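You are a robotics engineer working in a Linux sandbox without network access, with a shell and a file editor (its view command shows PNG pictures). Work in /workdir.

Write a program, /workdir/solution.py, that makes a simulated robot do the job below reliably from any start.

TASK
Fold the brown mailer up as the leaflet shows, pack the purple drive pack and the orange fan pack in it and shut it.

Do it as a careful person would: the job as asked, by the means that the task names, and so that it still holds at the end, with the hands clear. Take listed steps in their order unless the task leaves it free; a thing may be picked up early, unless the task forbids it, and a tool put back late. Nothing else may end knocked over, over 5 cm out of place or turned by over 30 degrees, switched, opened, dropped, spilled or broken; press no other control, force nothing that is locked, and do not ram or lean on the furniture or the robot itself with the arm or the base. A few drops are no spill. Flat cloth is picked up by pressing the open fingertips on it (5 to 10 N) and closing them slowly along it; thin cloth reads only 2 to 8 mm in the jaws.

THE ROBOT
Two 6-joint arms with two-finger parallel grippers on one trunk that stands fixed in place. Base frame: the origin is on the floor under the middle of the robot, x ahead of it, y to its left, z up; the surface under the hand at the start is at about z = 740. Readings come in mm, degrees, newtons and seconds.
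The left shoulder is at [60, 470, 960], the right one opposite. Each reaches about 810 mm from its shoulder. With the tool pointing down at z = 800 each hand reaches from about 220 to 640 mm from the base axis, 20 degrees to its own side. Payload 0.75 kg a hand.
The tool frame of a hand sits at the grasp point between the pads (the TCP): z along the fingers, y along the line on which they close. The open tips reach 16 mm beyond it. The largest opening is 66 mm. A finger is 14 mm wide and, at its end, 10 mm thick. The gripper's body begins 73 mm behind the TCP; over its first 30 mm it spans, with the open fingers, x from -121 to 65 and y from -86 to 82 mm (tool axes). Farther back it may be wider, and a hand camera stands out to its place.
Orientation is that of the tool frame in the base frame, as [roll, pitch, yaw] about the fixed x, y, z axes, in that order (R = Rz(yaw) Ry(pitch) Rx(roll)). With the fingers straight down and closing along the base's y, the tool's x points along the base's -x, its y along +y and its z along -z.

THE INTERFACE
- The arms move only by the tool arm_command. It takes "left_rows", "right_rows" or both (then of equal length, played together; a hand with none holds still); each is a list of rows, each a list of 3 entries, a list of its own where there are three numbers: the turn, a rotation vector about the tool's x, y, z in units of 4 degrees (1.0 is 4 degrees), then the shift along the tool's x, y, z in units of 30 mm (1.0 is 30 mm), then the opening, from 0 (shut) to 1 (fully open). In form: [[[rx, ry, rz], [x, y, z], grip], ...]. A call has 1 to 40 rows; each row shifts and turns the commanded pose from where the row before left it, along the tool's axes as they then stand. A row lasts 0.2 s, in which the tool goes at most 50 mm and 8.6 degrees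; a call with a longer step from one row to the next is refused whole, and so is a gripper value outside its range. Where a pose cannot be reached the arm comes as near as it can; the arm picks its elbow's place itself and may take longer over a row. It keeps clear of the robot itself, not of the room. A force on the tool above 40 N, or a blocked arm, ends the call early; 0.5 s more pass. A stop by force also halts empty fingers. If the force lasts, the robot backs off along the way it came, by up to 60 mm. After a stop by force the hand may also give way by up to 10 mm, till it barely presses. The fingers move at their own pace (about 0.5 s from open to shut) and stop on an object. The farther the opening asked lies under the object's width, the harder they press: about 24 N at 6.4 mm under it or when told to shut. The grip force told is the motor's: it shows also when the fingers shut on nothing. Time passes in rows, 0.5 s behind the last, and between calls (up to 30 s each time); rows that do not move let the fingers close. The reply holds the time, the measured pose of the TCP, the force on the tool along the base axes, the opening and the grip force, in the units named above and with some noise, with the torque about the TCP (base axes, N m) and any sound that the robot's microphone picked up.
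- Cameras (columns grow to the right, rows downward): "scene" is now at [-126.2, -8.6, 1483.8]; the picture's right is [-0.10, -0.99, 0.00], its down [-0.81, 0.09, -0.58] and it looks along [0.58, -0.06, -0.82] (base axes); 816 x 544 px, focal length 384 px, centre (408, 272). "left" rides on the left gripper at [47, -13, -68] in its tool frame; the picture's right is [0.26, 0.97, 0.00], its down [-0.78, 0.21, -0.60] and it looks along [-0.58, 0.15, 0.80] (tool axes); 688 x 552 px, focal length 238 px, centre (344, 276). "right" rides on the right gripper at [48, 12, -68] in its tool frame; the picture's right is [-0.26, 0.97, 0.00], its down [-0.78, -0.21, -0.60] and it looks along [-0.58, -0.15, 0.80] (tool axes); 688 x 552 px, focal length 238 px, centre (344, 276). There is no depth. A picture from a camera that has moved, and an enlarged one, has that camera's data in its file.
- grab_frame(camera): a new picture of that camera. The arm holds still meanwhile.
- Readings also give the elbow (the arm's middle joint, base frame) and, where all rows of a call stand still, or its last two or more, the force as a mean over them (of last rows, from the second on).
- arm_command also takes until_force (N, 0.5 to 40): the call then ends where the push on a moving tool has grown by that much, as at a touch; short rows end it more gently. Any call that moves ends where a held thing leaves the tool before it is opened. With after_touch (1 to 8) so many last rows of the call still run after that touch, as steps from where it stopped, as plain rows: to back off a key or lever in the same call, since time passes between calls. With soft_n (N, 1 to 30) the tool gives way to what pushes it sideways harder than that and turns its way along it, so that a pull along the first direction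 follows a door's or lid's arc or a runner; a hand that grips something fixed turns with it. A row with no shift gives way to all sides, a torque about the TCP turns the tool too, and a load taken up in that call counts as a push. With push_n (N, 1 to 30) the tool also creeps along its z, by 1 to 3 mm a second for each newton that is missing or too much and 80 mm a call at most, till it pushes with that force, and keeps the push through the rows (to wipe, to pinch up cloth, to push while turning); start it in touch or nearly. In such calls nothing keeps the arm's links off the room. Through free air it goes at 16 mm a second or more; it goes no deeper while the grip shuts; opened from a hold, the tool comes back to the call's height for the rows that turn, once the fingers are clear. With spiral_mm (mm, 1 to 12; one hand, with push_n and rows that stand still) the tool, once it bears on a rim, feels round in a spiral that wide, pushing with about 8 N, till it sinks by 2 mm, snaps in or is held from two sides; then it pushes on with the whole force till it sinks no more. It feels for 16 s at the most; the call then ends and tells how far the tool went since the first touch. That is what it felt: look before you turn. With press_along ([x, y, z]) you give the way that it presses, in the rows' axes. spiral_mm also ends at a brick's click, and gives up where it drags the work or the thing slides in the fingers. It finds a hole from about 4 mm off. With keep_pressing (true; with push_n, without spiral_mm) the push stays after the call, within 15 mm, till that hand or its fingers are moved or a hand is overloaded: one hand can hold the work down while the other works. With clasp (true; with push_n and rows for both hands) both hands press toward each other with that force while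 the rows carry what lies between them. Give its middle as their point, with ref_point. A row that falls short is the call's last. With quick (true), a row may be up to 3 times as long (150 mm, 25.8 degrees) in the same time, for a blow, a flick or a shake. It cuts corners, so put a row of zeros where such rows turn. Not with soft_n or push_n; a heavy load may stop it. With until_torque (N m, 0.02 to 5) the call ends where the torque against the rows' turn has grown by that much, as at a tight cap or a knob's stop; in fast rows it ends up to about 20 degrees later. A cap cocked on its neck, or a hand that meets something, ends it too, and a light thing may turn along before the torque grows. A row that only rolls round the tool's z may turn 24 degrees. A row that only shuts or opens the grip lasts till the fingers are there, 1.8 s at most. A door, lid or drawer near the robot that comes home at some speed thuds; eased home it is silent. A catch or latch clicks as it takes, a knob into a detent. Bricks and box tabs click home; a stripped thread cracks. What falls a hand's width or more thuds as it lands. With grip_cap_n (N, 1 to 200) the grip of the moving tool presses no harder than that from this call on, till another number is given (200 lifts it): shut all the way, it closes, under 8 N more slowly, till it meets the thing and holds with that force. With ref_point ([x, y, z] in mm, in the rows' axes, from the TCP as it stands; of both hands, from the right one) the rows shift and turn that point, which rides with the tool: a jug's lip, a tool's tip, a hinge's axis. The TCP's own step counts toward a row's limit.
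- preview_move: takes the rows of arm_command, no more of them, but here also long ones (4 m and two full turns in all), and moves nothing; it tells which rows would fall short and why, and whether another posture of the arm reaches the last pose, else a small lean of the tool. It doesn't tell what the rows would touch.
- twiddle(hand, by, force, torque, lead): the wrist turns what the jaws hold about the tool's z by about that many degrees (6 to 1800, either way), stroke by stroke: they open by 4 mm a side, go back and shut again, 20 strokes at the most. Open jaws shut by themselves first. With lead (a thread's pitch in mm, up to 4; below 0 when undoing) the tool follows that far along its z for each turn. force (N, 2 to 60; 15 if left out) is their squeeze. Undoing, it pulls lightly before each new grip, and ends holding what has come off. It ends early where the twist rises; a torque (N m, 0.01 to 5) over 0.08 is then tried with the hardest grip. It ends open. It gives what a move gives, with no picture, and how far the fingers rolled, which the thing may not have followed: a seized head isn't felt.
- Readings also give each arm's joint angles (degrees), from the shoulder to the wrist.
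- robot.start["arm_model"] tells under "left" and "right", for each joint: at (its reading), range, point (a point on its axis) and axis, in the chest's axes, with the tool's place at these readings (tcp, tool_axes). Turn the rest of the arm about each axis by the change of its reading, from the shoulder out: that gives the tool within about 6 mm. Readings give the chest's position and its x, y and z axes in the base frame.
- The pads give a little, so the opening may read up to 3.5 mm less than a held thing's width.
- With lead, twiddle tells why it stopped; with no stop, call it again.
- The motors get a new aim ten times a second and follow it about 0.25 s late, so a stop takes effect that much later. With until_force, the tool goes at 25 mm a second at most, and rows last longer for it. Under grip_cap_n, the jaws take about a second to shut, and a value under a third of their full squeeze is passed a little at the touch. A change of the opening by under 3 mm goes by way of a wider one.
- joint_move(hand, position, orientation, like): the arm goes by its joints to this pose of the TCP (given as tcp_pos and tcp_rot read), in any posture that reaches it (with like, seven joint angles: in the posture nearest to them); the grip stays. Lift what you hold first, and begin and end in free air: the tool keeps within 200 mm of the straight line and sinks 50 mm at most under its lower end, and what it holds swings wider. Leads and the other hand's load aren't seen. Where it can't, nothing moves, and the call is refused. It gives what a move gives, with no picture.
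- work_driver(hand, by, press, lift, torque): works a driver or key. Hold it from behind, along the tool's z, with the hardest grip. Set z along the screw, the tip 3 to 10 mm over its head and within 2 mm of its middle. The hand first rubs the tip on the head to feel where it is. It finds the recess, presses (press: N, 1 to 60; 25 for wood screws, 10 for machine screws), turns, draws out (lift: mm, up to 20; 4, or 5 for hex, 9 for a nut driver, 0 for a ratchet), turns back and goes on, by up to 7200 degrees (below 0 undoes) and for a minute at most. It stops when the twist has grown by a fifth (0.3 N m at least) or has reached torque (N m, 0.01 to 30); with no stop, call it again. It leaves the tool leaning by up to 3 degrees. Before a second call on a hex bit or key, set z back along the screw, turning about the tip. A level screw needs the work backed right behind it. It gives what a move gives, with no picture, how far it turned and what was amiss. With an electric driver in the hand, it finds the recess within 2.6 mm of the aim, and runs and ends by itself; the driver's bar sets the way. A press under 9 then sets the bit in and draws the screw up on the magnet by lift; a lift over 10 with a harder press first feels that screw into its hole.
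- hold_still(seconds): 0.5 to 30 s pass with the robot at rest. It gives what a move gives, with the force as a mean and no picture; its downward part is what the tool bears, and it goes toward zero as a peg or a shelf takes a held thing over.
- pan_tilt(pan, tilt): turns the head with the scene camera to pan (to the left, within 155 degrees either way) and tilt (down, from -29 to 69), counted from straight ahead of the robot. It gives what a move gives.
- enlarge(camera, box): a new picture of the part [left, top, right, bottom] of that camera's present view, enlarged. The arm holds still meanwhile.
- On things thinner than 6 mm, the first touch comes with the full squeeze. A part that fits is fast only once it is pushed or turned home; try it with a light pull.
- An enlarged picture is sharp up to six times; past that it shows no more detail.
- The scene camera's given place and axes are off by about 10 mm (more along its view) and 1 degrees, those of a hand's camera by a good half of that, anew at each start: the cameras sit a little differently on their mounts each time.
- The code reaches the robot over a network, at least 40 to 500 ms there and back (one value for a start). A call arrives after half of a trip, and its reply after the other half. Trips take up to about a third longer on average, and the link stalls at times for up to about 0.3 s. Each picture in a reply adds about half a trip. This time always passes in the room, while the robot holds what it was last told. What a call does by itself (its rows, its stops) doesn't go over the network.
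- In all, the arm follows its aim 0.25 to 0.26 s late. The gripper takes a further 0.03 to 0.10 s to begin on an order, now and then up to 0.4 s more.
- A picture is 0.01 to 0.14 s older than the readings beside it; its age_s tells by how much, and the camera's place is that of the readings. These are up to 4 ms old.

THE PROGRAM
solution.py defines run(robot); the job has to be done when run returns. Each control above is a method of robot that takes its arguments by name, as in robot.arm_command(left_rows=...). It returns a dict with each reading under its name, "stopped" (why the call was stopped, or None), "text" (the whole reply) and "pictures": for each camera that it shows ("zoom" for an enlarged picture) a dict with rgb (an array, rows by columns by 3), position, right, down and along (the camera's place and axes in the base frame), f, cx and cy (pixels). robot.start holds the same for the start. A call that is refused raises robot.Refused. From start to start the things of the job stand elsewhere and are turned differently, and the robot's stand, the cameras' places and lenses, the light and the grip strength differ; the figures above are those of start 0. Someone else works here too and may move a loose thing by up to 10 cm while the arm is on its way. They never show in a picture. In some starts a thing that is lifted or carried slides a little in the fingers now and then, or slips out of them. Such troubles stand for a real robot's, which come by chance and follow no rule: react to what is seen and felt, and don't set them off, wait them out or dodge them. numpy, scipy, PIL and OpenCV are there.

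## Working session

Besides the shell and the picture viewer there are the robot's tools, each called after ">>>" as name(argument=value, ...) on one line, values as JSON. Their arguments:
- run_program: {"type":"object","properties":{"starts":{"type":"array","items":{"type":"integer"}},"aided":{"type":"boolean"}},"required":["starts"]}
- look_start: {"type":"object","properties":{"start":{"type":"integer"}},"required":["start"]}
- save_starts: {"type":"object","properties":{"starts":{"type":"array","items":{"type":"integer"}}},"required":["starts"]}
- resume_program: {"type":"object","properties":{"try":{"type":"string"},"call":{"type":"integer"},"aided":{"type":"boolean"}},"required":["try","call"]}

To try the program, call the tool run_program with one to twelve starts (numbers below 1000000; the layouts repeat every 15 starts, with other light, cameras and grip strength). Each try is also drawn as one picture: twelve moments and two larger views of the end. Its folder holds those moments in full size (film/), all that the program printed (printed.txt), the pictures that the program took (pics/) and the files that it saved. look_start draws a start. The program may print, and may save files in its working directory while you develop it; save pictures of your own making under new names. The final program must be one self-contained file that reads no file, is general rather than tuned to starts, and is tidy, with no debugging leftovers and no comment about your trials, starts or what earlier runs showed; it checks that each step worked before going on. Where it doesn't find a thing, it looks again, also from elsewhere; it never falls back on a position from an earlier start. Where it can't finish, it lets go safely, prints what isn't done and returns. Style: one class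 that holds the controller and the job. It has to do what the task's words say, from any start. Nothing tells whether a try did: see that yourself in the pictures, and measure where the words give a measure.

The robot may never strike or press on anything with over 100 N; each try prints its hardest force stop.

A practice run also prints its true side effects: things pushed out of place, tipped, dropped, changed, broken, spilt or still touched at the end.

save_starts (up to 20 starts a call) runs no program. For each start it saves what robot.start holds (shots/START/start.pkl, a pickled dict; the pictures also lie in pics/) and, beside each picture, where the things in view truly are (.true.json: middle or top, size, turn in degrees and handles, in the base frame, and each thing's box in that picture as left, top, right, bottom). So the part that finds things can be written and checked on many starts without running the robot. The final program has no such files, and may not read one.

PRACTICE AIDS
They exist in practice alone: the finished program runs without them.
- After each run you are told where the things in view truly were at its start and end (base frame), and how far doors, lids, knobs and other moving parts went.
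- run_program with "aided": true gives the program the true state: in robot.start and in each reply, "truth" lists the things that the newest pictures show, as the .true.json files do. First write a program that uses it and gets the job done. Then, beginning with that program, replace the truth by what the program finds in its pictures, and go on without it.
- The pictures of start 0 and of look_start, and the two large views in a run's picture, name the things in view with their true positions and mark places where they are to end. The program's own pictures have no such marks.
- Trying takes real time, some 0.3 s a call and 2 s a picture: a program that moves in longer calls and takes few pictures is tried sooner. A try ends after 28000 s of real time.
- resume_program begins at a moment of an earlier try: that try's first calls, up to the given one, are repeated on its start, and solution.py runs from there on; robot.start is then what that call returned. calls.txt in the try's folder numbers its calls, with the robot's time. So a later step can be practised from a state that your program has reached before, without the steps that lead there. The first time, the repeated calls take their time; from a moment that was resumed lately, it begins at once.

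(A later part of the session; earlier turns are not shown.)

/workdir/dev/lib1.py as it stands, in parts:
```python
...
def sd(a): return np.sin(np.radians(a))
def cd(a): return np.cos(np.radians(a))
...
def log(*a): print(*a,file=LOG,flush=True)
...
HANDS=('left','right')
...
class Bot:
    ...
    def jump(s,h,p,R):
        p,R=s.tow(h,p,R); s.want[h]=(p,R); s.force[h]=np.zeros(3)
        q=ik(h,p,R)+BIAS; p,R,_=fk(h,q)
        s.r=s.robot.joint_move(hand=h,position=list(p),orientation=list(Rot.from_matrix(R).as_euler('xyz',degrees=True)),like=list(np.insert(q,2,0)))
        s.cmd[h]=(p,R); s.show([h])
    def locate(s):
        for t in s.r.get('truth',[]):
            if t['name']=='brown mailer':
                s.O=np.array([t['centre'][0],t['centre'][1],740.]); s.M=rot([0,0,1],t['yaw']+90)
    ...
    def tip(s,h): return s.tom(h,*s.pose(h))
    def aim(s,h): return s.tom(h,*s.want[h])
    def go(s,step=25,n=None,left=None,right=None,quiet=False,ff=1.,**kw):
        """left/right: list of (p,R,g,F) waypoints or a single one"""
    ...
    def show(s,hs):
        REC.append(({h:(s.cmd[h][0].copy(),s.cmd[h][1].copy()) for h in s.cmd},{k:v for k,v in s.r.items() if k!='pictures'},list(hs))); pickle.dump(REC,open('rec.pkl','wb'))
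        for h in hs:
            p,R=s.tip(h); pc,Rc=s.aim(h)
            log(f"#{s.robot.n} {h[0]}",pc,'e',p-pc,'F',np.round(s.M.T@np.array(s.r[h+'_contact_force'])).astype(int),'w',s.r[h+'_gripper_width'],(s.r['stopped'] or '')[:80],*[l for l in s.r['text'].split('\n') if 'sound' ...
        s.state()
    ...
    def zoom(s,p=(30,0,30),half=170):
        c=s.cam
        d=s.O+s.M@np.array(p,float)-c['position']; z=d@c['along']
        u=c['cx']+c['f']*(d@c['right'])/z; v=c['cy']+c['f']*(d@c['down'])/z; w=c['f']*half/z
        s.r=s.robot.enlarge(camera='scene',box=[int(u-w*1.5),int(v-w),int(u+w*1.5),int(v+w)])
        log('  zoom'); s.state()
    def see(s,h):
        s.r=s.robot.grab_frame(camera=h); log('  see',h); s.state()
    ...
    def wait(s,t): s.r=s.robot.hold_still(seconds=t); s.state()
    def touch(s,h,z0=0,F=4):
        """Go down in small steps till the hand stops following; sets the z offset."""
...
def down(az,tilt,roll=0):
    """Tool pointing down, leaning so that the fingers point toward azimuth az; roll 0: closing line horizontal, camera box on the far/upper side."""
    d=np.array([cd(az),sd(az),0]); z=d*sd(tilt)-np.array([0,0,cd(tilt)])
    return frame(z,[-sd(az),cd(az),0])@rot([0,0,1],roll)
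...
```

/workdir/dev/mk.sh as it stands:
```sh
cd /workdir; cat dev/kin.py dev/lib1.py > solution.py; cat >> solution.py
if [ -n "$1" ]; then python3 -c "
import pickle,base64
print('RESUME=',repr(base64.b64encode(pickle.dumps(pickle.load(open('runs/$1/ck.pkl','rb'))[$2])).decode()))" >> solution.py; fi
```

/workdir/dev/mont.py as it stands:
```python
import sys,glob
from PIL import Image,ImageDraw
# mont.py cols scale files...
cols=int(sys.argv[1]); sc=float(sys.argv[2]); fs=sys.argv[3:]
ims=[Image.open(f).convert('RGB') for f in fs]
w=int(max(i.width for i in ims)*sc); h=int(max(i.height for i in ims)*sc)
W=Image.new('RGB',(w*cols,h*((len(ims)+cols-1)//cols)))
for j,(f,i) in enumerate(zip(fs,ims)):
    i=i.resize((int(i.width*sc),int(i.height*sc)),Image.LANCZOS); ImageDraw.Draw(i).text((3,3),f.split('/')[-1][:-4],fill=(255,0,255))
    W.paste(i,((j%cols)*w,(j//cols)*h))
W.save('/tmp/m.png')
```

>>> run_program(starts=[8,3,0,5], aided=true)

```text
start 8: the program ran to its end; ended at 24 s after 20 calls; force stops 0; side effects: none; picture: runs/017_start8/film.png
truly, at the start (base frame, mm): brown mailer middle [330.0, -57.0, 741.0], turned -92.0 degrees; purple drive pack middle [498.0, 160.0, 748.0], turned 42.0 degrees; brown mailer inside top [334.0, -57.0, 742.0], turned -92.0 degrees; orange fan pack middle [293.0, -331.0, 748.0], turned 34.0 degrees; black adapter pack middle [422.0, -272.0, 748.0], turned -108.0 degrees; brown mailer right back ear middle [401.0, -174.0, 741.0], turned to 0.0 degrees (shut 90.0, open 0.0); brown mailer right inner wall middle [324.0, -241.0, 741.0], turned to -0.0 degrees (shut 90.0, open 0.0); brown mailer right wall top middle [325.0, -211.0, 741.0], turned to -0.0 degrees (shut 90.0, open 0.0);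 brown mailer right lid wing middle [479.0, -171.0, 741.0], turned to 0.0 degrees (shut 90.0, open 0.0); brown mailer right outer wall middle [326.0, -181.0, 741.0], turned to -0.0 degrees (shut 90.0, open 0.0); brown mailer left wall top middle [336.0, 97.0, 741.0], turned to -0.0 degrees (shut 90.0, open 0.0); blue processor pack middle [379.0, -420.0, 748.0], turned -99.0 degrees; brown mailer left inner wall middle [337.0, 127.0, 741.0], turned to -0.0 degrees (shut 90.0, open 0.0); brown mailer left outer wall middle [335.0, 67.0, 741.0], turned to -0.0 degrees (shut 90.0, open 0.0); brown mailer left back ear middle [409.0, 54.0, 741.0], turned to 0.0 degrees (shut 90.0, open 0.0); brown mailer left front ear middle [260.0, 60.0, 741.0], turned to -0.0 degrees (shut 90.0, open 0.0)
truly, at the end (base frame, mm): brown mailer middle [330.0, -57.0, 741.0], turned -92.0 degrees; purple drive pack middle [498.0, 160.0, 748.0], turned 42.0 degrees; brown mailer inside top [334.0, -57.0, 742.0], turned -92.0 degrees; orange fan pack middle [293.0, -331.0, 748.0], turned 34.0 degrees; brown mailer front wall middle [254.0, -54.0, 741.0], turned to 0.0 degrees (shut 90.0, open 0.0); brown mailer left front ear middle [260.0, 60.0, 741.0], turned to -0.0 degrees (shut 90.0, open 0.0); brown mailer left outer wall middle [335.0, 67.0, 741.0], turned to -0.0 degrees (shut 90.0, open 0.0); brown mailer right front ear middle [251.0, -169.0, 741.0], turned to -0.0 degrees (shut 90.0, open 0.0); brown mailer left wall top middle [336.0, 97.0, 741.0], turned to -0.0 degrees (shut 90.0, open 0.0); brown mailer back wall middle [407.0, -60.0, 741.0], turned to -0.0 degrees (shut 90.0, open 0.0); brown mailer right outer wall middle [326.0, -181.0, 741.0], turned to -0.0 degrees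 (shut 90.0, open 0.0); brown mailer left inner wall middle [337.0, 127.0, 741.0], turned to -0.0 degrees (shut 90.0, open 0.0); brown mailer left back ear middle [409.0, 54.0, 741.0], turned to 0.0 degrees (shut 90.0, open 0.0); brown mailer right wall top middle [325.0, -211.0, 741.0], turned to -0.0 degrees (shut 90.0, open 0.0); brown mailer right back ear middle [401.0, -174.0, 741.0], turned to 0.0 degrees (shut 90.0, open 0.0); brown mailer right inner wall middle [324.0, -241.0, 741.0], turned to -0.0 degrees (shut 90.0, open 0.0)
truly, parts that move: brown mailer right back ear turns from 90 (shut) to 0 (open) degrees: 0 at the start, 0 to 0 on the way, 0 at the end; brown mailer right inner wall turns from 90 (shut) to 0 (open) degrees: -0 at the start, -0 to -0 on the way, -0 at the end; brown mailer right wall top turns from 90 (shut) to 0 (open) degrees: -0 at the start, -0 to -0 on the way, -0 at the end; brown mailer right lid wing turns from 90 (shut) to 0 (open) degrees: 0 at the start, 0 to 0 on the way, 0 at the end; brown mailer right outer wall turns from 90 (shut) to 0 (open) degrees: -0 at the start, -0 to -0 on the way, -0 at the end; brown mailer left wall top turns from 90 (shut) to 0 (open) degrees: -0 at the start, -0 to -0 on the way, -0 at the end; brown mailer left inner wall turns from 90 (shut) to 0 (open) degrees: -0 at the start, -0 to -0 on the way, -0 at the end; brown mailer left outer wall turns from 90 (shut) to 0 (open) degrees: -0 at the start, -0 to -0 on the way, -0 at the end

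start 3: the program ran to its end; ended at 55 s after 36 calls; force stops 0; side effects: none; picture: runs/017_start3/film.png
truly, at the start (base frame, mm): brown mailer middle [366.0, -50.0, 741.0], turned -93.0 degrees; purple drive pack middle [660.0, 277.0, 748.0], turned 158.0 degrees; brown mailer inside top [370.0, -50.0, 742.0], turned -93.0 degrees; orange fan pack middle [354.0, -324.0, 748.0], turned 33.0 degrees; brown mailer right inner wall middle [355.0, -234.0, 741.0], turned to -0.0 degrees (shut 90.0, open 0.0); brown mailer right wall top middle [357.0, -204.0, 741.0], turned to -0.0 degrees (shut 90.0, open 0.0); black adapter pack middle [475.0, -244.0, 748.0], turned -115.0 degrees; brown mailer right outer wall middle [359.0, -174.0, 741.0], turned to -0.0 degrees (shut 90.0, open 0.0); brown mailer right back ear middle [434.0, -169.0, 741.0], turned to 0.0 degrees (shut 90.0, open 0.0); brown mailer right front ear middle [285.0, -160.0, 741.0], turned to -0.0 degrees (shut 90.0, open 0.0); brown mailer right lid wing middle [512.0, -167.0, 741.0], turned to 0.0 degrees (shut 90.0, open 0.0); blue processor pack middle [479.0, -361.0, 748.0], turned -91.0 degrees; brown mailer back wall middle [442.0, -55.0, 741.0], turned to -0.0 degrees (shut 90.0, open 0.0); brown mailer lid middle [518.0, -59.0, 741.0], turned to -0.0 degrees (shut 90.0, open 0.0); brown mailer front wall middle [290.0, -46.0, 741.0], turned to 0.0 degrees (shut 90.0, open 0.0); thumb nut middle [436.0, -477.0, 766.0], turned -90.0 degrees
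truly, at the end (base frame, mm): brown mailer middle [366.0, -50.0, 741.0], turned -93.0 degrees; purple drive pack middle [660.0, 277.0, 748.0], turned 158.0 degrees; brown mailer inside top [370.0, -50.0, 742.0], turned -93.0 degrees; orange fan pack middle [354.0, -324.0, 748.0], turned 33.0 degrees; thumb nut middle [436.0, -549.0, 766.0], turned -90.0 degrees; thumb nut middle [436.0, -585.0, 766.0], turned -90.0 degrees; thumb nut middle [436.0, -513.0, 766.0], turned -90.0 degrees; thumb nut middle [436.0, -477.0, 766.0], turned -90.0 degrees; new processor middle [436.0, -642.0, 758.0], turned -87.0 degrees; white fan plug middle [528.0, -490.0, 758.0], turned -90.0 degrees; finned heatsink middle [536.0, -605.0, 758.0], turned -94.0 degrees; blue processor pack middle [479.0, -361.0, 748.0], turned -91.0 degrees; fan lead middle [596.0, -515.0, 759.0]; green memory pack middle [430.0, 268.0, 748.0], turned 29.0 degrees; small black fan middle [646.0, -615.0, 747.0], turned -90.0 degrees; brown mailer right inner wall middle [355.0, -234.0, 741.0], turned to -0.0 degrees (shut 90.0, open 0.0)
truly, parts that move: brown mailer right inner wall turns from 90 (shut) to 0 (open) degrees: -0 at the start, -0 to -0 on the way, -0 at the end; brown mailer right wall top turns from 90 (shut) to 0 (open) degrees: -0 at the start, -0 to -0 on the way, -0 at the end; brown mailer right outer wall turns from 90 (shut) to 0 (open) degrees: -0 at the start, -0 to -0 on the way, -0 at the end; brown mailer right back ear turns from 90 (shut) to 0 (open) degrees: 0 at the start, 0 to 0 on the way, 0 at the end; brown mailer right front ear turns from 90 (shut) to 0 (open) degrees: -0 at the start, -0 to -0 on the way, -0 at the end; brown mailer right lid wing turns from 90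 (shut) to 0 (open) degrees: 0 at the start, 0 to 0 on the way, 0 at the end; brown mailer back wall turns from 90 (shut) to 0 (open) degrees: -0 at the start, -0 to -0 on the way, -0 at the end; brown mailer lid turns from 90 (shut) to 0 (open) degrees: -0 at the start, -0 to -0 on the way, -0 at the end

start 0: the program ran to its end; ended at 23 s after 19 calls; force stops 0; side effects: none; picture: runs/017_start0/film.png
truly, at the start (base frame, mm): brown mailer middle [398.0, 115.0, 741.0], turned -60.0 degrees; purple drive pack middle [505.0, 321.0, 750.0], turned -168.0 degrees; brown mailer inside top [402.0, 117.0, 742.0], turned -60.0 degrees; orange fan pack middle [310.0, -160.0, 748.0], turned 126.0 degrees; brown mailer right front ear middle [391.0, -22.0, 741.0], turned to -0.0 degrees (shut 90.0, open 0.0); brown mailer front wall middle [332.0, 77.0, 741.0], turned to -0.0 degrees (shut 90.0, open 0.0); blue processor pack middle [395.0, -180.0, 748.0], turned -94.0 degrees; brown mailer right outer wall middle [460.0, 7.0, 741.0], turned to -0.0 degrees (shut 90.0, open 0.0); brown mailer right wall top middle [475.0, -19.0, 741.0], turned to -0.0 degrees (shut 90.0, open 0.0); brown mailer right inner wall middle [490.0, -45.0, 741.0], turned to -0.0 degrees (shut 90.0, open 0.0); brown mailer left front ear middle [277.0, 176.0, 741.0], turned to -0.0 degrees (shut 90.0, open 0.0); black adapter pack middle [473.0, -166.0, 748.0], turned -85.0 degrees; brown mailer left wall top middle [322.0, 248.0, 741.0], turned to 0.0 degrees (shut 90.0, open 0.0); brown mailer left outer wall middle [337.0, 222.0, 741.0], turned to -0.0 degrees (shut 90.0, open 0.0); brown mailer left inner wall middle [307.0, 274.0, 741.0], turned to 0.0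 degrees (shut 90.0, open 0.0); brown mailer left back ear middle [406.0, 251.0, 741.0], turned to 0.0 degrees (shut 90.0, open 0.0)
truly, at the end (base frame, mm): brown mailer middle [398.0, 115.0, 741.0], turned -60.0 degrees; purple drive pack middle [505.0, 321.0, 750.0], turned -168.0 degrees; brown mailer inside top [402.0, 117.0, 742.0], turned -60.0 degrees; orange fan pack middle [310.0, -160.0, 748.0], turned 126.0 degrees; brown mailer left outer wall middle [337.0, 222.0, 741.0], turned to -0.0 degrees (shut 90.0, open 0.0); brown mailer back wall middle [465.0, 153.0, 741.0], turned to -0.0 degrees (shut 90.0, open 0.0); brown mailer front wall middle [332.0, 77.0, 741.0], turned to -0.0 degrees (shut 90.0, open 0.0); brown mailer left back ear middle [406.0, 251.0, 741.0], turned to 0.0 degrees (shut 90.0, open 0.0); brown mailer left front ear middle [277.0, 176.0, 741.0], turned to -0.0 degrees (shut 90.0, open 0.0); brown mailer left wall top middle [322.0, 248.0, 741.0], turned to 0.0 degrees (shut 90.0, open 0.0); brown mailer left inner wall middle [307.0, 274.0, 741.0], turned to 0.0 degrees (shut 90.0, open 0.0); brown mailer lid middle [530.0, 190.0, 741.0], turned to -0.0 degrees (shut 90.0, open 0.0); brown mailer left lid wing middle [477.0, 284.0, 741.0], turned to -0.0 degrees (shut 90.0, open 0.0); brown mailer right outer wall middle [460.0, 7.0, 741.0], turned to -0.0 degrees (shut 90.0, open 0.0); brown mailer right back ear middle [520.0, 53.0, 741.0], turned to 0.0 degrees (shut 90.0, open 0.0); brown mailer right front ear middle [391.0, -22.0, 741.0], turned to -0.0 degrees (shut 90.0, open 0.0)
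truly, parts that move: brown mailer right front ear turns from 90 (shut) to 0 (open) degrees: -0 at the start, -0 to -0 on the way, -0 at the end; brown mailer front wall turns from 90 (shut) to 0 (open) degrees: -0 at the start, -0 to -0 on the way, -0 at the end; brown mailer right outer wall turns from 90 (shut) to 0 (open) degrees: -0 at the start, -0 to -0 on the way, -0 at the end; brown mailer right wall top turns from 90 (shut) to 0 (open) degrees: -0 at the start, -0 to -0 on the way, -0 at the end; brown mailer right inner wall turns from 90 (shut) to 0 (open) degrees: -0 at the start, -0 to -0 on the way, -0 at the end; brown mailer left front ear turns from 90 (shut) to 0 (open) degrees: -0 at the start, -0 to -0 on the way, -0 at the end; brown mailer left wall top turns from 90 (shut) to 0 (open) degrees: 0 at the start, 0 to 0 on the way, 0 at the end; brown mailer left outer wall turns from 90 (shut) to 0 (open) degrees: -0 at the start, -0 to -0 on the way, -0 at the end

start 5: the program ran to its end; ended at 50 s after 32 calls; force stops 0; side effects: none; picture: runs/017_start5/film.png
truly, at the start (base frame, mm): brown mailer middle [344.0, 103.0, 741.0], turned -113.0 degrees; purple drive pack middle [586.0, 373.0, 748.0], turned -157.0 degrees; brown mailer inside top [348.0, 101.0, 742.0], turned -113.0 degrees; orange fan pack middle [306.0, -236.0, 748.0], turned -116.0 degrees; brown mailer right outer wall middle [296.0, -11.0, 741.0], turned to -0.0 degrees (shut 90.0, open 0.0); brown mailer right wall top middle [284.0, -39.0, 741.0], turned to -0.0 degrees (shut 90.0, open 0.0); brown mailer right inner wall middle [273.0, -67.0, 741.0], turned to -0.0 degrees (shut 90.0, open 0.0); brown mailer left outer wall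 middle [392.0, 217.0, 741.0], turned to -0.0 degrees (shut 90.0, open 0.0); brown mailer left front ear middle [320.0, 237.0, 741.0], turned to -0.0 degrees (shut 90.0, open 0.0); brown mailer right front ear middle [231.0, 27.0, 741.0], turned to -0.0 degrees (shut 90.0, open 0.0); brown mailer right back ear middle [369.0, -31.0, 741.0], turned to 0.0 degrees (shut 90.0, open 0.0); brown mailer left wall top middle [404.0, 245.0, 741.0], turned to -0.0 degrees (shut 90.0, open 0.0); brown mailer left inner wall middle [415.0, 272.0, 741.0], turned to -0.0 degrees (shut 90.0, open 0.0); brown mailer left back ear middle [457.0, 179.0, 741.0], turned to 0.0 degrees (shut 90.0, open 0.0); green memory pack middle [338.0, 344.0, 748.0], turned 12.0 degrees; brown mailer front wall middle [274.0, 133.0, 741.0], turned to 0.0 degrees (shut 90.0, open 0.0)
truly, at the end (base frame, mm): brown mailer middle [344.0, 103.0, 741.0], turned -113.0 degrees; purple drive pack middle [586.0, 373.0, 748.0], turned -157.0 degrees; brown mailer inside top [348.0, 101.0, 742.0], turned -113.0 degrees; orange fan pack middle [306.0, -236.0, 748.0], turned -116.0 degrees; brown mailer front wall middle [274.0, 133.0, 741.0], turned to 0.0 degrees (shut 90.0, open 0.0); brown mailer back wall middle [415.0, 73.0, 741.0], turned to -0.0 degrees (shut 90.0, open 0.0); brown mailer right outer wall middle [296.0, -11.0, 741.0], turned to -0.0 degrees (shut 90.0, open 0.0); brown mailer right front ear middle [231.0, 27.0, 741.0], turned to -0.0 degrees (shut 90.0, open 0.0); brown mailer right back ear middle [369.0, -31.0, 741.0], turned to 0.0 degrees (shut 90.0, open 0.0); brown mailer right wall top middle [284.0, -39.0, 741.0], turned to -0.0 degrees (shut 90.0, open 0.0); brown mailer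 right inner wall middle [273.0, -67.0, 741.0], turned to -0.0 degrees (shut 90.0, open 0.0); brown mailer lid middle [484.0, 44.0, 741.0], turned to -0.0 degrees (shut 90.0, open 0.0); brown mailer left outer wall middle [392.0, 217.0, 741.0], turned to -0.0 degrees (shut 90.0, open 0.0); brown mailer left front ear middle [320.0, 237.0, 741.0], turned to -0.0 degrees (shut 90.0, open 0.0); brown mailer left back ear middle [457.0, 179.0, 741.0], turned to 0.0 degrees (shut 90.0, open 0.0); brown mailer left wall top middle [404.0, 245.0, 741.0], turned to -0.0 degrees (shut 90.0, open 0.0)
truly, parts that move: brown mailer right outer wall turns from 90 (shut) to 0 (open) degrees: -0 at the start, -0 to -0 on the way, -0 at the end; brown mailer right wall top turns from 90 (shut) to 0 (open) degrees: -0 at the start, -0 to -0 on the way, -0 at the end; brown mailer right inner wall turns from 90 (shut) to 0 (open) degrees: -0 at the start, -0 to -0 on the way, -0 at the end; brown mailer left outer wall turns from 90 (shut) to 0 (open) degrees: -0 at the start, -0 to -0 on the way, -0 at the end; brown mailer left front ear turns from 90 (shut) to 0 (open) degrees: -0 at the start, -0 to -0 on the way, -0 at the end; brown mailer right front ear turns from 90 (shut) to 0 (open) degrees: -0 at the start, -0 to -0 on the way, -0 at the end; brown mailer right back ear turns from 90 (shut) to 0 (open) degrees: 0 at the start, 0 to 0 on the way, 0 at the end; brown mailer left wall top turns from 90 (shut) to 0 (open) degrees: -0 at the start, -0 to -0 on the way, -0 at the end
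```

```bash
cd /workdir; ls runs | tail -4; R=runs/017_start8; tail -3 $R/calls.txt; python3 dev/mont.py 4 .45 $(ls $R/pics/*.png | tail -n +5)
```

```text
017_start0
017_start3
017_start5
017_start8
18 17.0 s arm_command
19 17.1 s grab_frame
20 23.9 s arm_command
```

View /tmp/m.png

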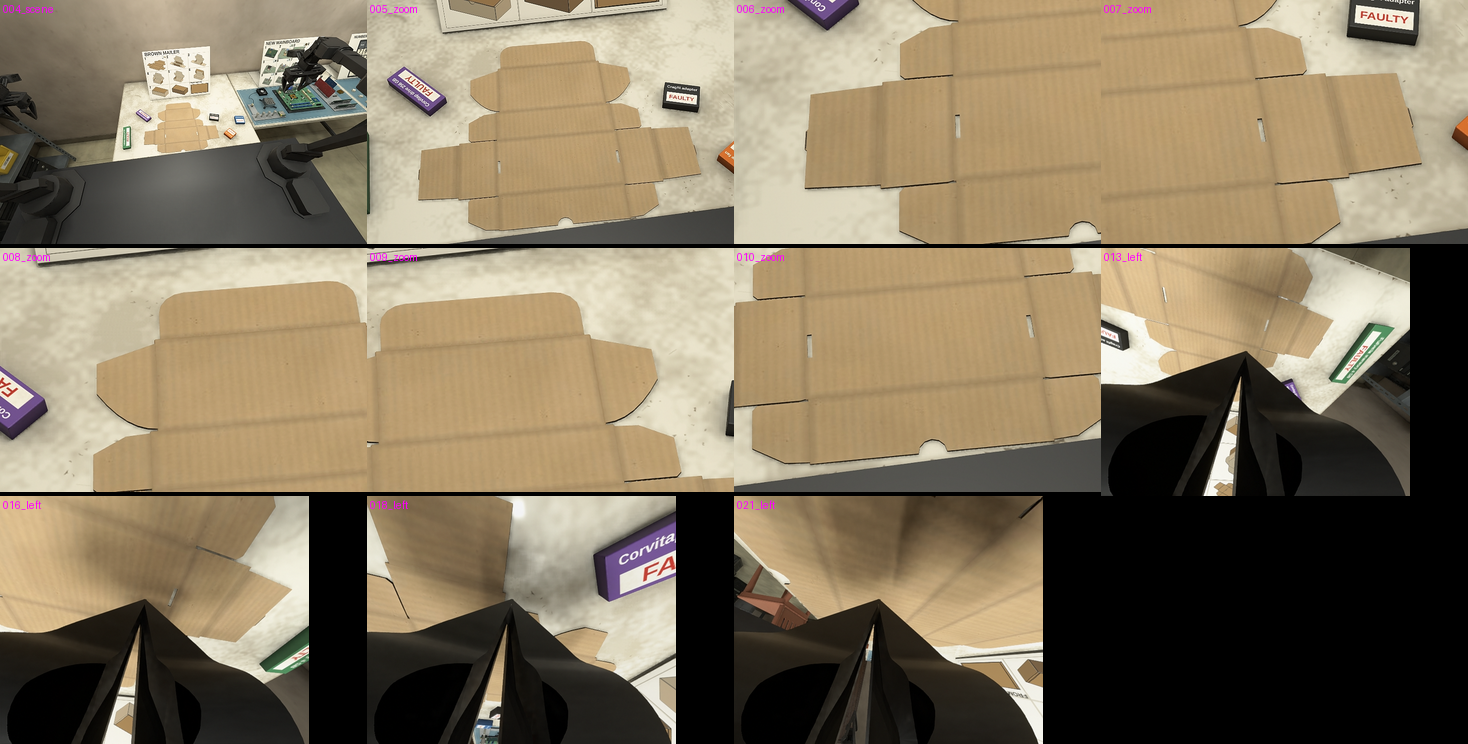

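```bash
cd /workdir; cat runs/017_start8/pics/006_zoom.json | head -c 700; echo; python3 - <<'E'
import json,numpy as np,glob,pickle
# average panel geometry from truth over the 15 saved starts + recs
from collections import defaultdict
D=defaultdict(list)
for s in range(15):
    T={}
    for f in glob.glob(f'shots/{s}/pics/*.true.json'):
        d=json.load(open(f))
        for t in d: T[t['name']]=t
    if 'brown mailer' not in T: continue
    m=T['brown mailer']; a=np.radians(m['yaw']+90); M=np.array([[np.cos(a),-np.sin(a)],[np.sin(a),np.cos(a)]]); O=np.array(m['centre'][:2])
    for n,t in T.items():
        if 'pivot' in t and n.startswith('brown'):
            D[n[13:]].append(np.r_[M.T@(np.array(t['pivot'][:2])-O),M.T@(np.array(t['centre'][:2])-O),M.T@(np.array(t['handles'][0][:2])-O) if 'handles' in t else [0,0]])
np.set_printoptions(precision=1,suppress=True)
for n in sorted(D): print(n,len(D[n]),np.mean(D[n],0))
E
cat > dev/rect.py <<'E'
import json,numpy as np,cv2
def load(f):
    c=json.load(open(f[:-4]+'.json')); c={k:(np.array(v,float) if isinstance(v,list) else v) for k,v in c.items()}
    c['rgb']=cv2.imread(f)[:,:,::-1].copy(); return c
E
python3 -c "
import sys; sys.path.insert(0,'dev')
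from rect import *
c=load('runs/017_start8/pics/005_zoom.png'); print({k:v for k,v in c.items() if k!='rgb'})"
```

```text
{"position": [-125.6, -11.3, 1485.0], "right": [-0.1376, -0.9905, 0.0], "down": [-0.7995, 0.1111, -0.5903], "along": [0.5847, -0.0812, -0.8072], "f": 2336.8, "cx": 780.5, "cy": 59.1, "age_s": 0.105}
{'position': array([-125.6,  -11.3, 1485. ]), 'right': array([-0.1376, -0.9905,  0.    ]), 'down': array([-0.7995,  0.1111, -0.5903]), 'along': array([ 0.5847, -0.0812, -0.8072]), 'f': 1235.5, 'cx': 443.6, 'cy': 255.1, 'age_s': 0.095}Traceback (most recent call last):
  File "<stdin>", line 9, in <module>
TypeError: string indices must be integers, not 'str'
```

```bash
cd /workdir; python3 - <<'E'
import json,numpy as np,glob,pickle
from collections import defaultdict
D=defaultdict(list)
for s in range(15):
    T={}
    for f in glob.glob(f'shots/{s}/pics/*.true.json'):
        d=json.load(open(f))
        for t in d['things']: T[t['name']]=t
    if 'brown mailer' not in T: continue
    m=T['brown mailer']; a=np.radians(m['yaw']+90); M=np.array([[np.cos(a),-np.sin(a)],[np.sin(a),np.cos(a)]]); O=np.array(m['centre'][:2])
    for n,t in T.items():
        if 'pivot' in t and n.startswith('brown'):
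            D[n[13:]].append(np.r_[M.T@(np.array(t['pivot'][:2])-O),M.T@(np.array(t['centre'][:2])-O),M.T@(np.array(t['handles'][0][:2])-O) if 'handles' in t else [0,0]])
np.set_printoptions(precision=1,suppress=True)
for n in sorted(D): print(n,len(D[n]),np.mean(D[n],0))
E
python3 - <<'E'
import sys; sys.path.insert(0,'/workdir/dev')
from rect import *
R='/workdir/runs/017_start8/pics/'
a=np.radians(-2); M=np.array([[np.cos(a),-np.sin(a),0],[np.sin(a),np.cos(a),0],[0,0,1]]); O=np.array([330,-57,742.])
S=3
u,v=np.meshgrid(np.arange(270,-125,-1/S),np.arange(235,-235,-1/S),indexing='ij')
P=O+np.stack([u,v,0*u],-1)@M.T
out=None
for n in('005','006','007','008','009','010'):
    c=load(R+n+'_zoom.png'); d=P-c['position']; z=d@c['along']
    x=(c['cx']+c['f']*(d@c['right'])/z-.5).astype('f4'); y=(c['cy']+c['f']*(d@c['down'])/z-.5).astype('f4')
    im=cv2.remap(c['rgb'],x,y,cv2.INTER_CUBIC); ok=(x>2)&(y>2)&(x<813)&(y<541)
    if out is None: out=im
    else: out[ok]=im[ok]
cv2.imwrite('/tmp/rect.png',out[:,:,::-1])
E
```

```text
back wall 8 [48.3  0.1 76.6 -0.3  0.   0. ]
front wall 8 [-48.6   0.1 -76.1   0.3   0.    0. ]
left back ear 9 [ 77.3  93.1  75.1 114.1  71.4 129.7]
left front ear 10 [-76.7  93.5 -74.2 114.5 -70.7 129.9]
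left inner wall 10 [  0.3 156.5   0.5 183.7   0.6 203.7]
left lid wing 5 [151.4  86.9 153.  107.3 162.8 126.7]
left outer wall 13 [  0.4  95.8   0.4 123.8   0.    0. ]
left wall top 11 [  0.6 151.7   0.6 154.    0.    0. ]
lid 6 [104.4  -0.1 151.7  -0.2   0.    0. ]
right back ear 11 [  76.7  -93.7   74.4 -114.4   70.6 -130.1]
right front ear 12 [ -77.2  -93.1  -75.1 -114.1  -71.4 -129.5]
right inner wall 14 [  -0.4 -156.5   -0.5 -184.    -0.6 -203.8]
right lid wing 9 [ 150.9  -88.   152.5 -108.5  162.1 -128. ]
right outer wall 14 [  -0.3  -95.7   -0.2 -124.     0.     0. ]
right wall top 14 [  -0.5 -151.8   -0.5 -154.2    0.     0. ]
tuck flap 3 [199.1  -0.6 224.2  -0.8 240.8  -0.7]
```

View /tmp/rect.png

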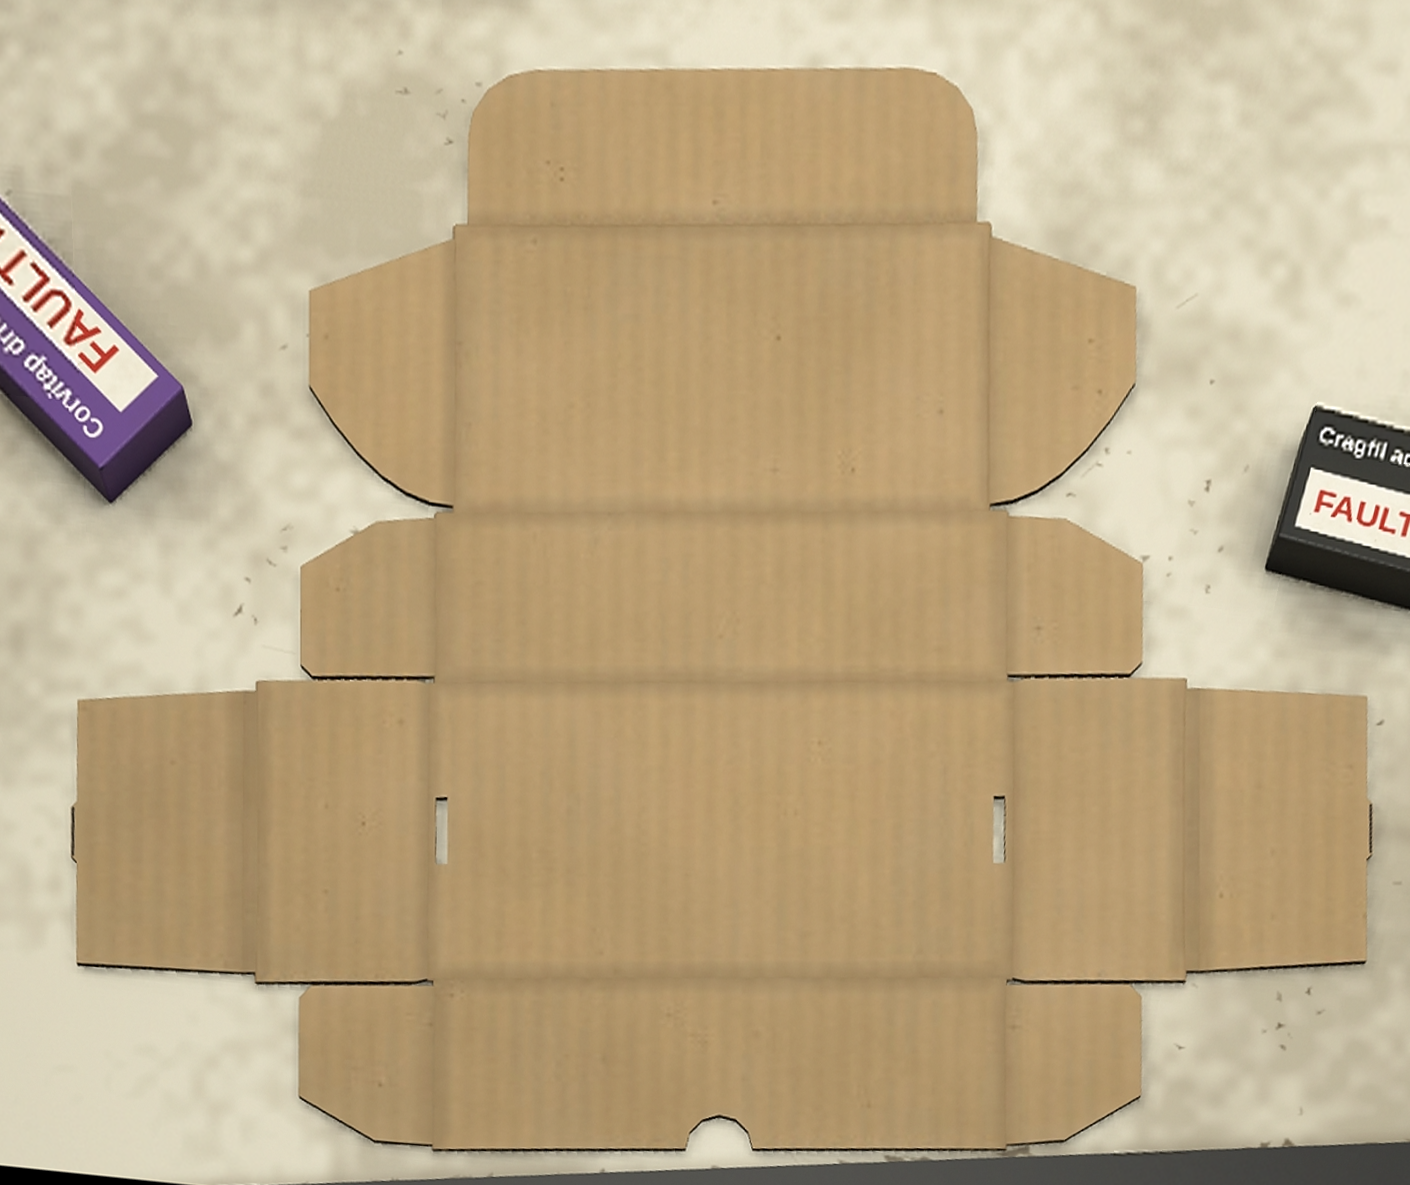

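```bash
cd /workdir
cat >> dev/lib1.py <<'E'
def V(*a): return np.array(a,float)
def hold(b,h,p,R,F=15):
    b.go(**{h:(V(*p,15),R)}); b.touch(h,2,F)
def lift(b,h,c,az,Rr,R,holder,gap=4,lead=10,push=6,to=60):
    """c: point on hinge; az: outward azimuth"""
    d=V(cd(az),sd(az),0); c=V(*c,0); Z=V(0,0,1)
    b.go(**{h:(c+d*(Rr+lead+gap)+12*Z,R)}); b.touch(h,0,6)
    b.go(**{holder:(b.tip(holder)[0]+d*(gap+8),None,None,6*d-15*Z)},step=2)
    b.go(**{holder:(None,None,None,3*d-20*Z)},ff=0)
    p=b.tip(h)[0]; c=p-d*Rr; c[2]=0
    arc=lambda a,r=Rr: c+d*r*cd(a)+Z*r*sd(a)
    b.go(**{h:[(arc(a),None,None,-push*cd(a)*d+2*Z) for a in(7,14,21)]},step=3)
    b.go(**{h:[(arc(a),None,None,-.7*push*cd(a)*d) for a in(30,40,50,to)]},step=4)
    return arc
def layout(b): return tuple(int(round(x)) for x in b.O[:2])
E
bash dev/mk.sh <<'E'
def e1(b):
    Rr=down(90,35); Rl=down(0,-6,-90)
    b.jump('left',[-120,40,120],Rl); b.jump('right',[25,-70,120],Rr)
    b.go(left=(None,None,0),right=(None,None,0))
    hold(b,'right',(10,-40),Rr)
    arc=lift(b,'left',(-48.5,40),180,55.5,Rl,'right')
    b.go(left=(arc(75,52),None,None,[0,0,0]),step=4)
    b.go(left=(arc(90,45),),step=4); b.show(HANDS); b.see('left'); b.zoom((0,0,30),130)
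    for a,t in ((90,0),(90,30),(90,90),(150,0),(150,5),(150,30),(178,30)):
        log('==',a,t)
        b.go(left=[(arc(x,45),) for x in (max(a/2,45),a*.75,a)],step=8)
        for i in range(0,t,30): b.wait(min(30,t))
        b.go(left=[(arc(x,45),) for x in (a*.75,a*.5,a*.3)],step=10,quiet=True)
        b.wait(2)
    b.go(left=(arc(90,90),),quiet=True); b.go(left=(arc(90,90)+V(45,0,0),),quiet=True)
    p=arc(0,0)-V(-20,0,0)
    for a in(60,30,10):
        log('== back',a)
        b.go(left=[(arc(x,45)+V(20,0,0),) for x in (125,90,60,a)],step=8); b.wait(3)
        b.go(left=[(arc(x,45)+V(20,0,0),) for x in (60,90,125)],step=10,quiet=True); b.wait(2)
def e2(b):
    Rr=down(90,30); Rl=down(-90,-6,-90)
    b.jump('left',[0,225,120],Rl); b.jump('right',[0,-20,120],Rr)
    b.go(left=(None,None,0),right=(None,None,0))
    hold(b,'right',(0,0),Rr)
    arc=lift(b,'left',(-22,154),90,56.3,Rl,'right')
    b.go(left=[(arc(a,r),None,None,[0,0,0]) for a,r in((75,52),(90,45),(120,45),(150,45),(170,45))],step=5); b.wait(5); b.zoom((0,100,30),130)
    b.go(left=[(arc(a,r),) for a,r in((140,50),(100,55),(60,55))],step=10); b.wait(1); b.zoom((0,100,30),130)
    b.locate()
    arc=lift(b,'left',(0,95.7),90,59,Rl,'right')
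    b.go(left=[(arc(a,r),None,None,[0,0,0]) for a,r in((75,55),(90,50))],step=5); b.wait(2); b.zoom((0,100,30),130)
    b.go(left=(V(0,170,40),)); b.locate()
    def jaws(vo,zo,w,t): # outer tip at (vo,zo)
        return (V(0,vo-w/2*cd(t),zo+w/2*sd(t)),down(-90,t,-90),min(1,w/66))
    b.go(left=(V(0,170,110),)); b.go(left=jaws(150,80,66,30)); b.go(left=jaws(140,25,66,30)); b.zoom((0,100,30),130)
    b.go(left=jaws(97,32,66,30),step=6); b.zoom((0,100,30),130)
    for a in((97,30,57,30),(97,25,44,17),(97,22,28,0),(96,18,14,0),(96,18,0,0)): b.go(left=jaws(*a),n=5)
    b.wait(1); b.zoom((0,100,30),130); b.go(left=(None,None,.5),n=3); b.go(left=(b.aim('left')[0]+V(0,0,70),)); b.zoom((0,100,30),130)
def e3(b):
    Rl=down(-90,30); Rr=down(90,-6,90)
    b.jump('right',[72,-150,120],Rr); b.jump('left',[60,40,120],Rl)
    b.go(left=(None,None,0),right=(None,None,0))
    hold(b,'left',(70,20),Rl)
    arc=lift(b,'right',(70,-93.3),-90,44,Rr,'left')
    b.go(right=[(arc(a,r),None,None,[0,0,0]) for a,r in((75,41),(90,35),(120,35),(150,35),(165,35))],step=5); b.wait(3)
    b.go(right=[(arc(a,r),) for a,r in((140,40),(100,45),(60,45),(80,80))],step=10); b.wait(1); b.zoom((50,-80,30),130)
    b.go(left=(b.aim('left')[0]+V(0,0,30),None,None,[0,0,0])); b.locate(); hold(b,'left',(-10,20),Rl)
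    def at(a,t,g): return (V(48.5+30*cd(a)-22*sd(a),-93.3,1+30*sd(a)+22*cd(a)),down(0,t,180),g)
    p=at(0,-10,.5); b.go(right=(p[0]+V(0,0,50),p[1],.5)); b.go(right=p); b.go(right=(None,None,0),n=4); b.zoom((50,-80,30),130)
    for a in(20,40,60,80,90): b.go(right=at(a,-10+a*.33,0),step=4)
    b.zoom((50,0,60),170); b.wait(10); b.go(right=(None,None,.4),n=4); b.wait(2); b.zoom((50,0,60),170)
def job(b):
    {392:e1,330:e2,366:e3}[layout(b)[0]](b)
E
cat > dev/last.sh <<'E'
# last.sh START [cols scale firstPic]
R=$(ls -d /workdir/runs/*_start$1 | tail -1); cat $R/log.txt | grep -v '^  zoom\|^  see' | cut -c1-${W:-200} | tail -${T:-200}; tail -5 $R/printed.txt; python3 /workdir/dev/mont.py ${2:-3} ${3:-.6} $(ls $R/pics/*.png | tail -n +${4:-5}); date
E
```

```text
(no output)
```

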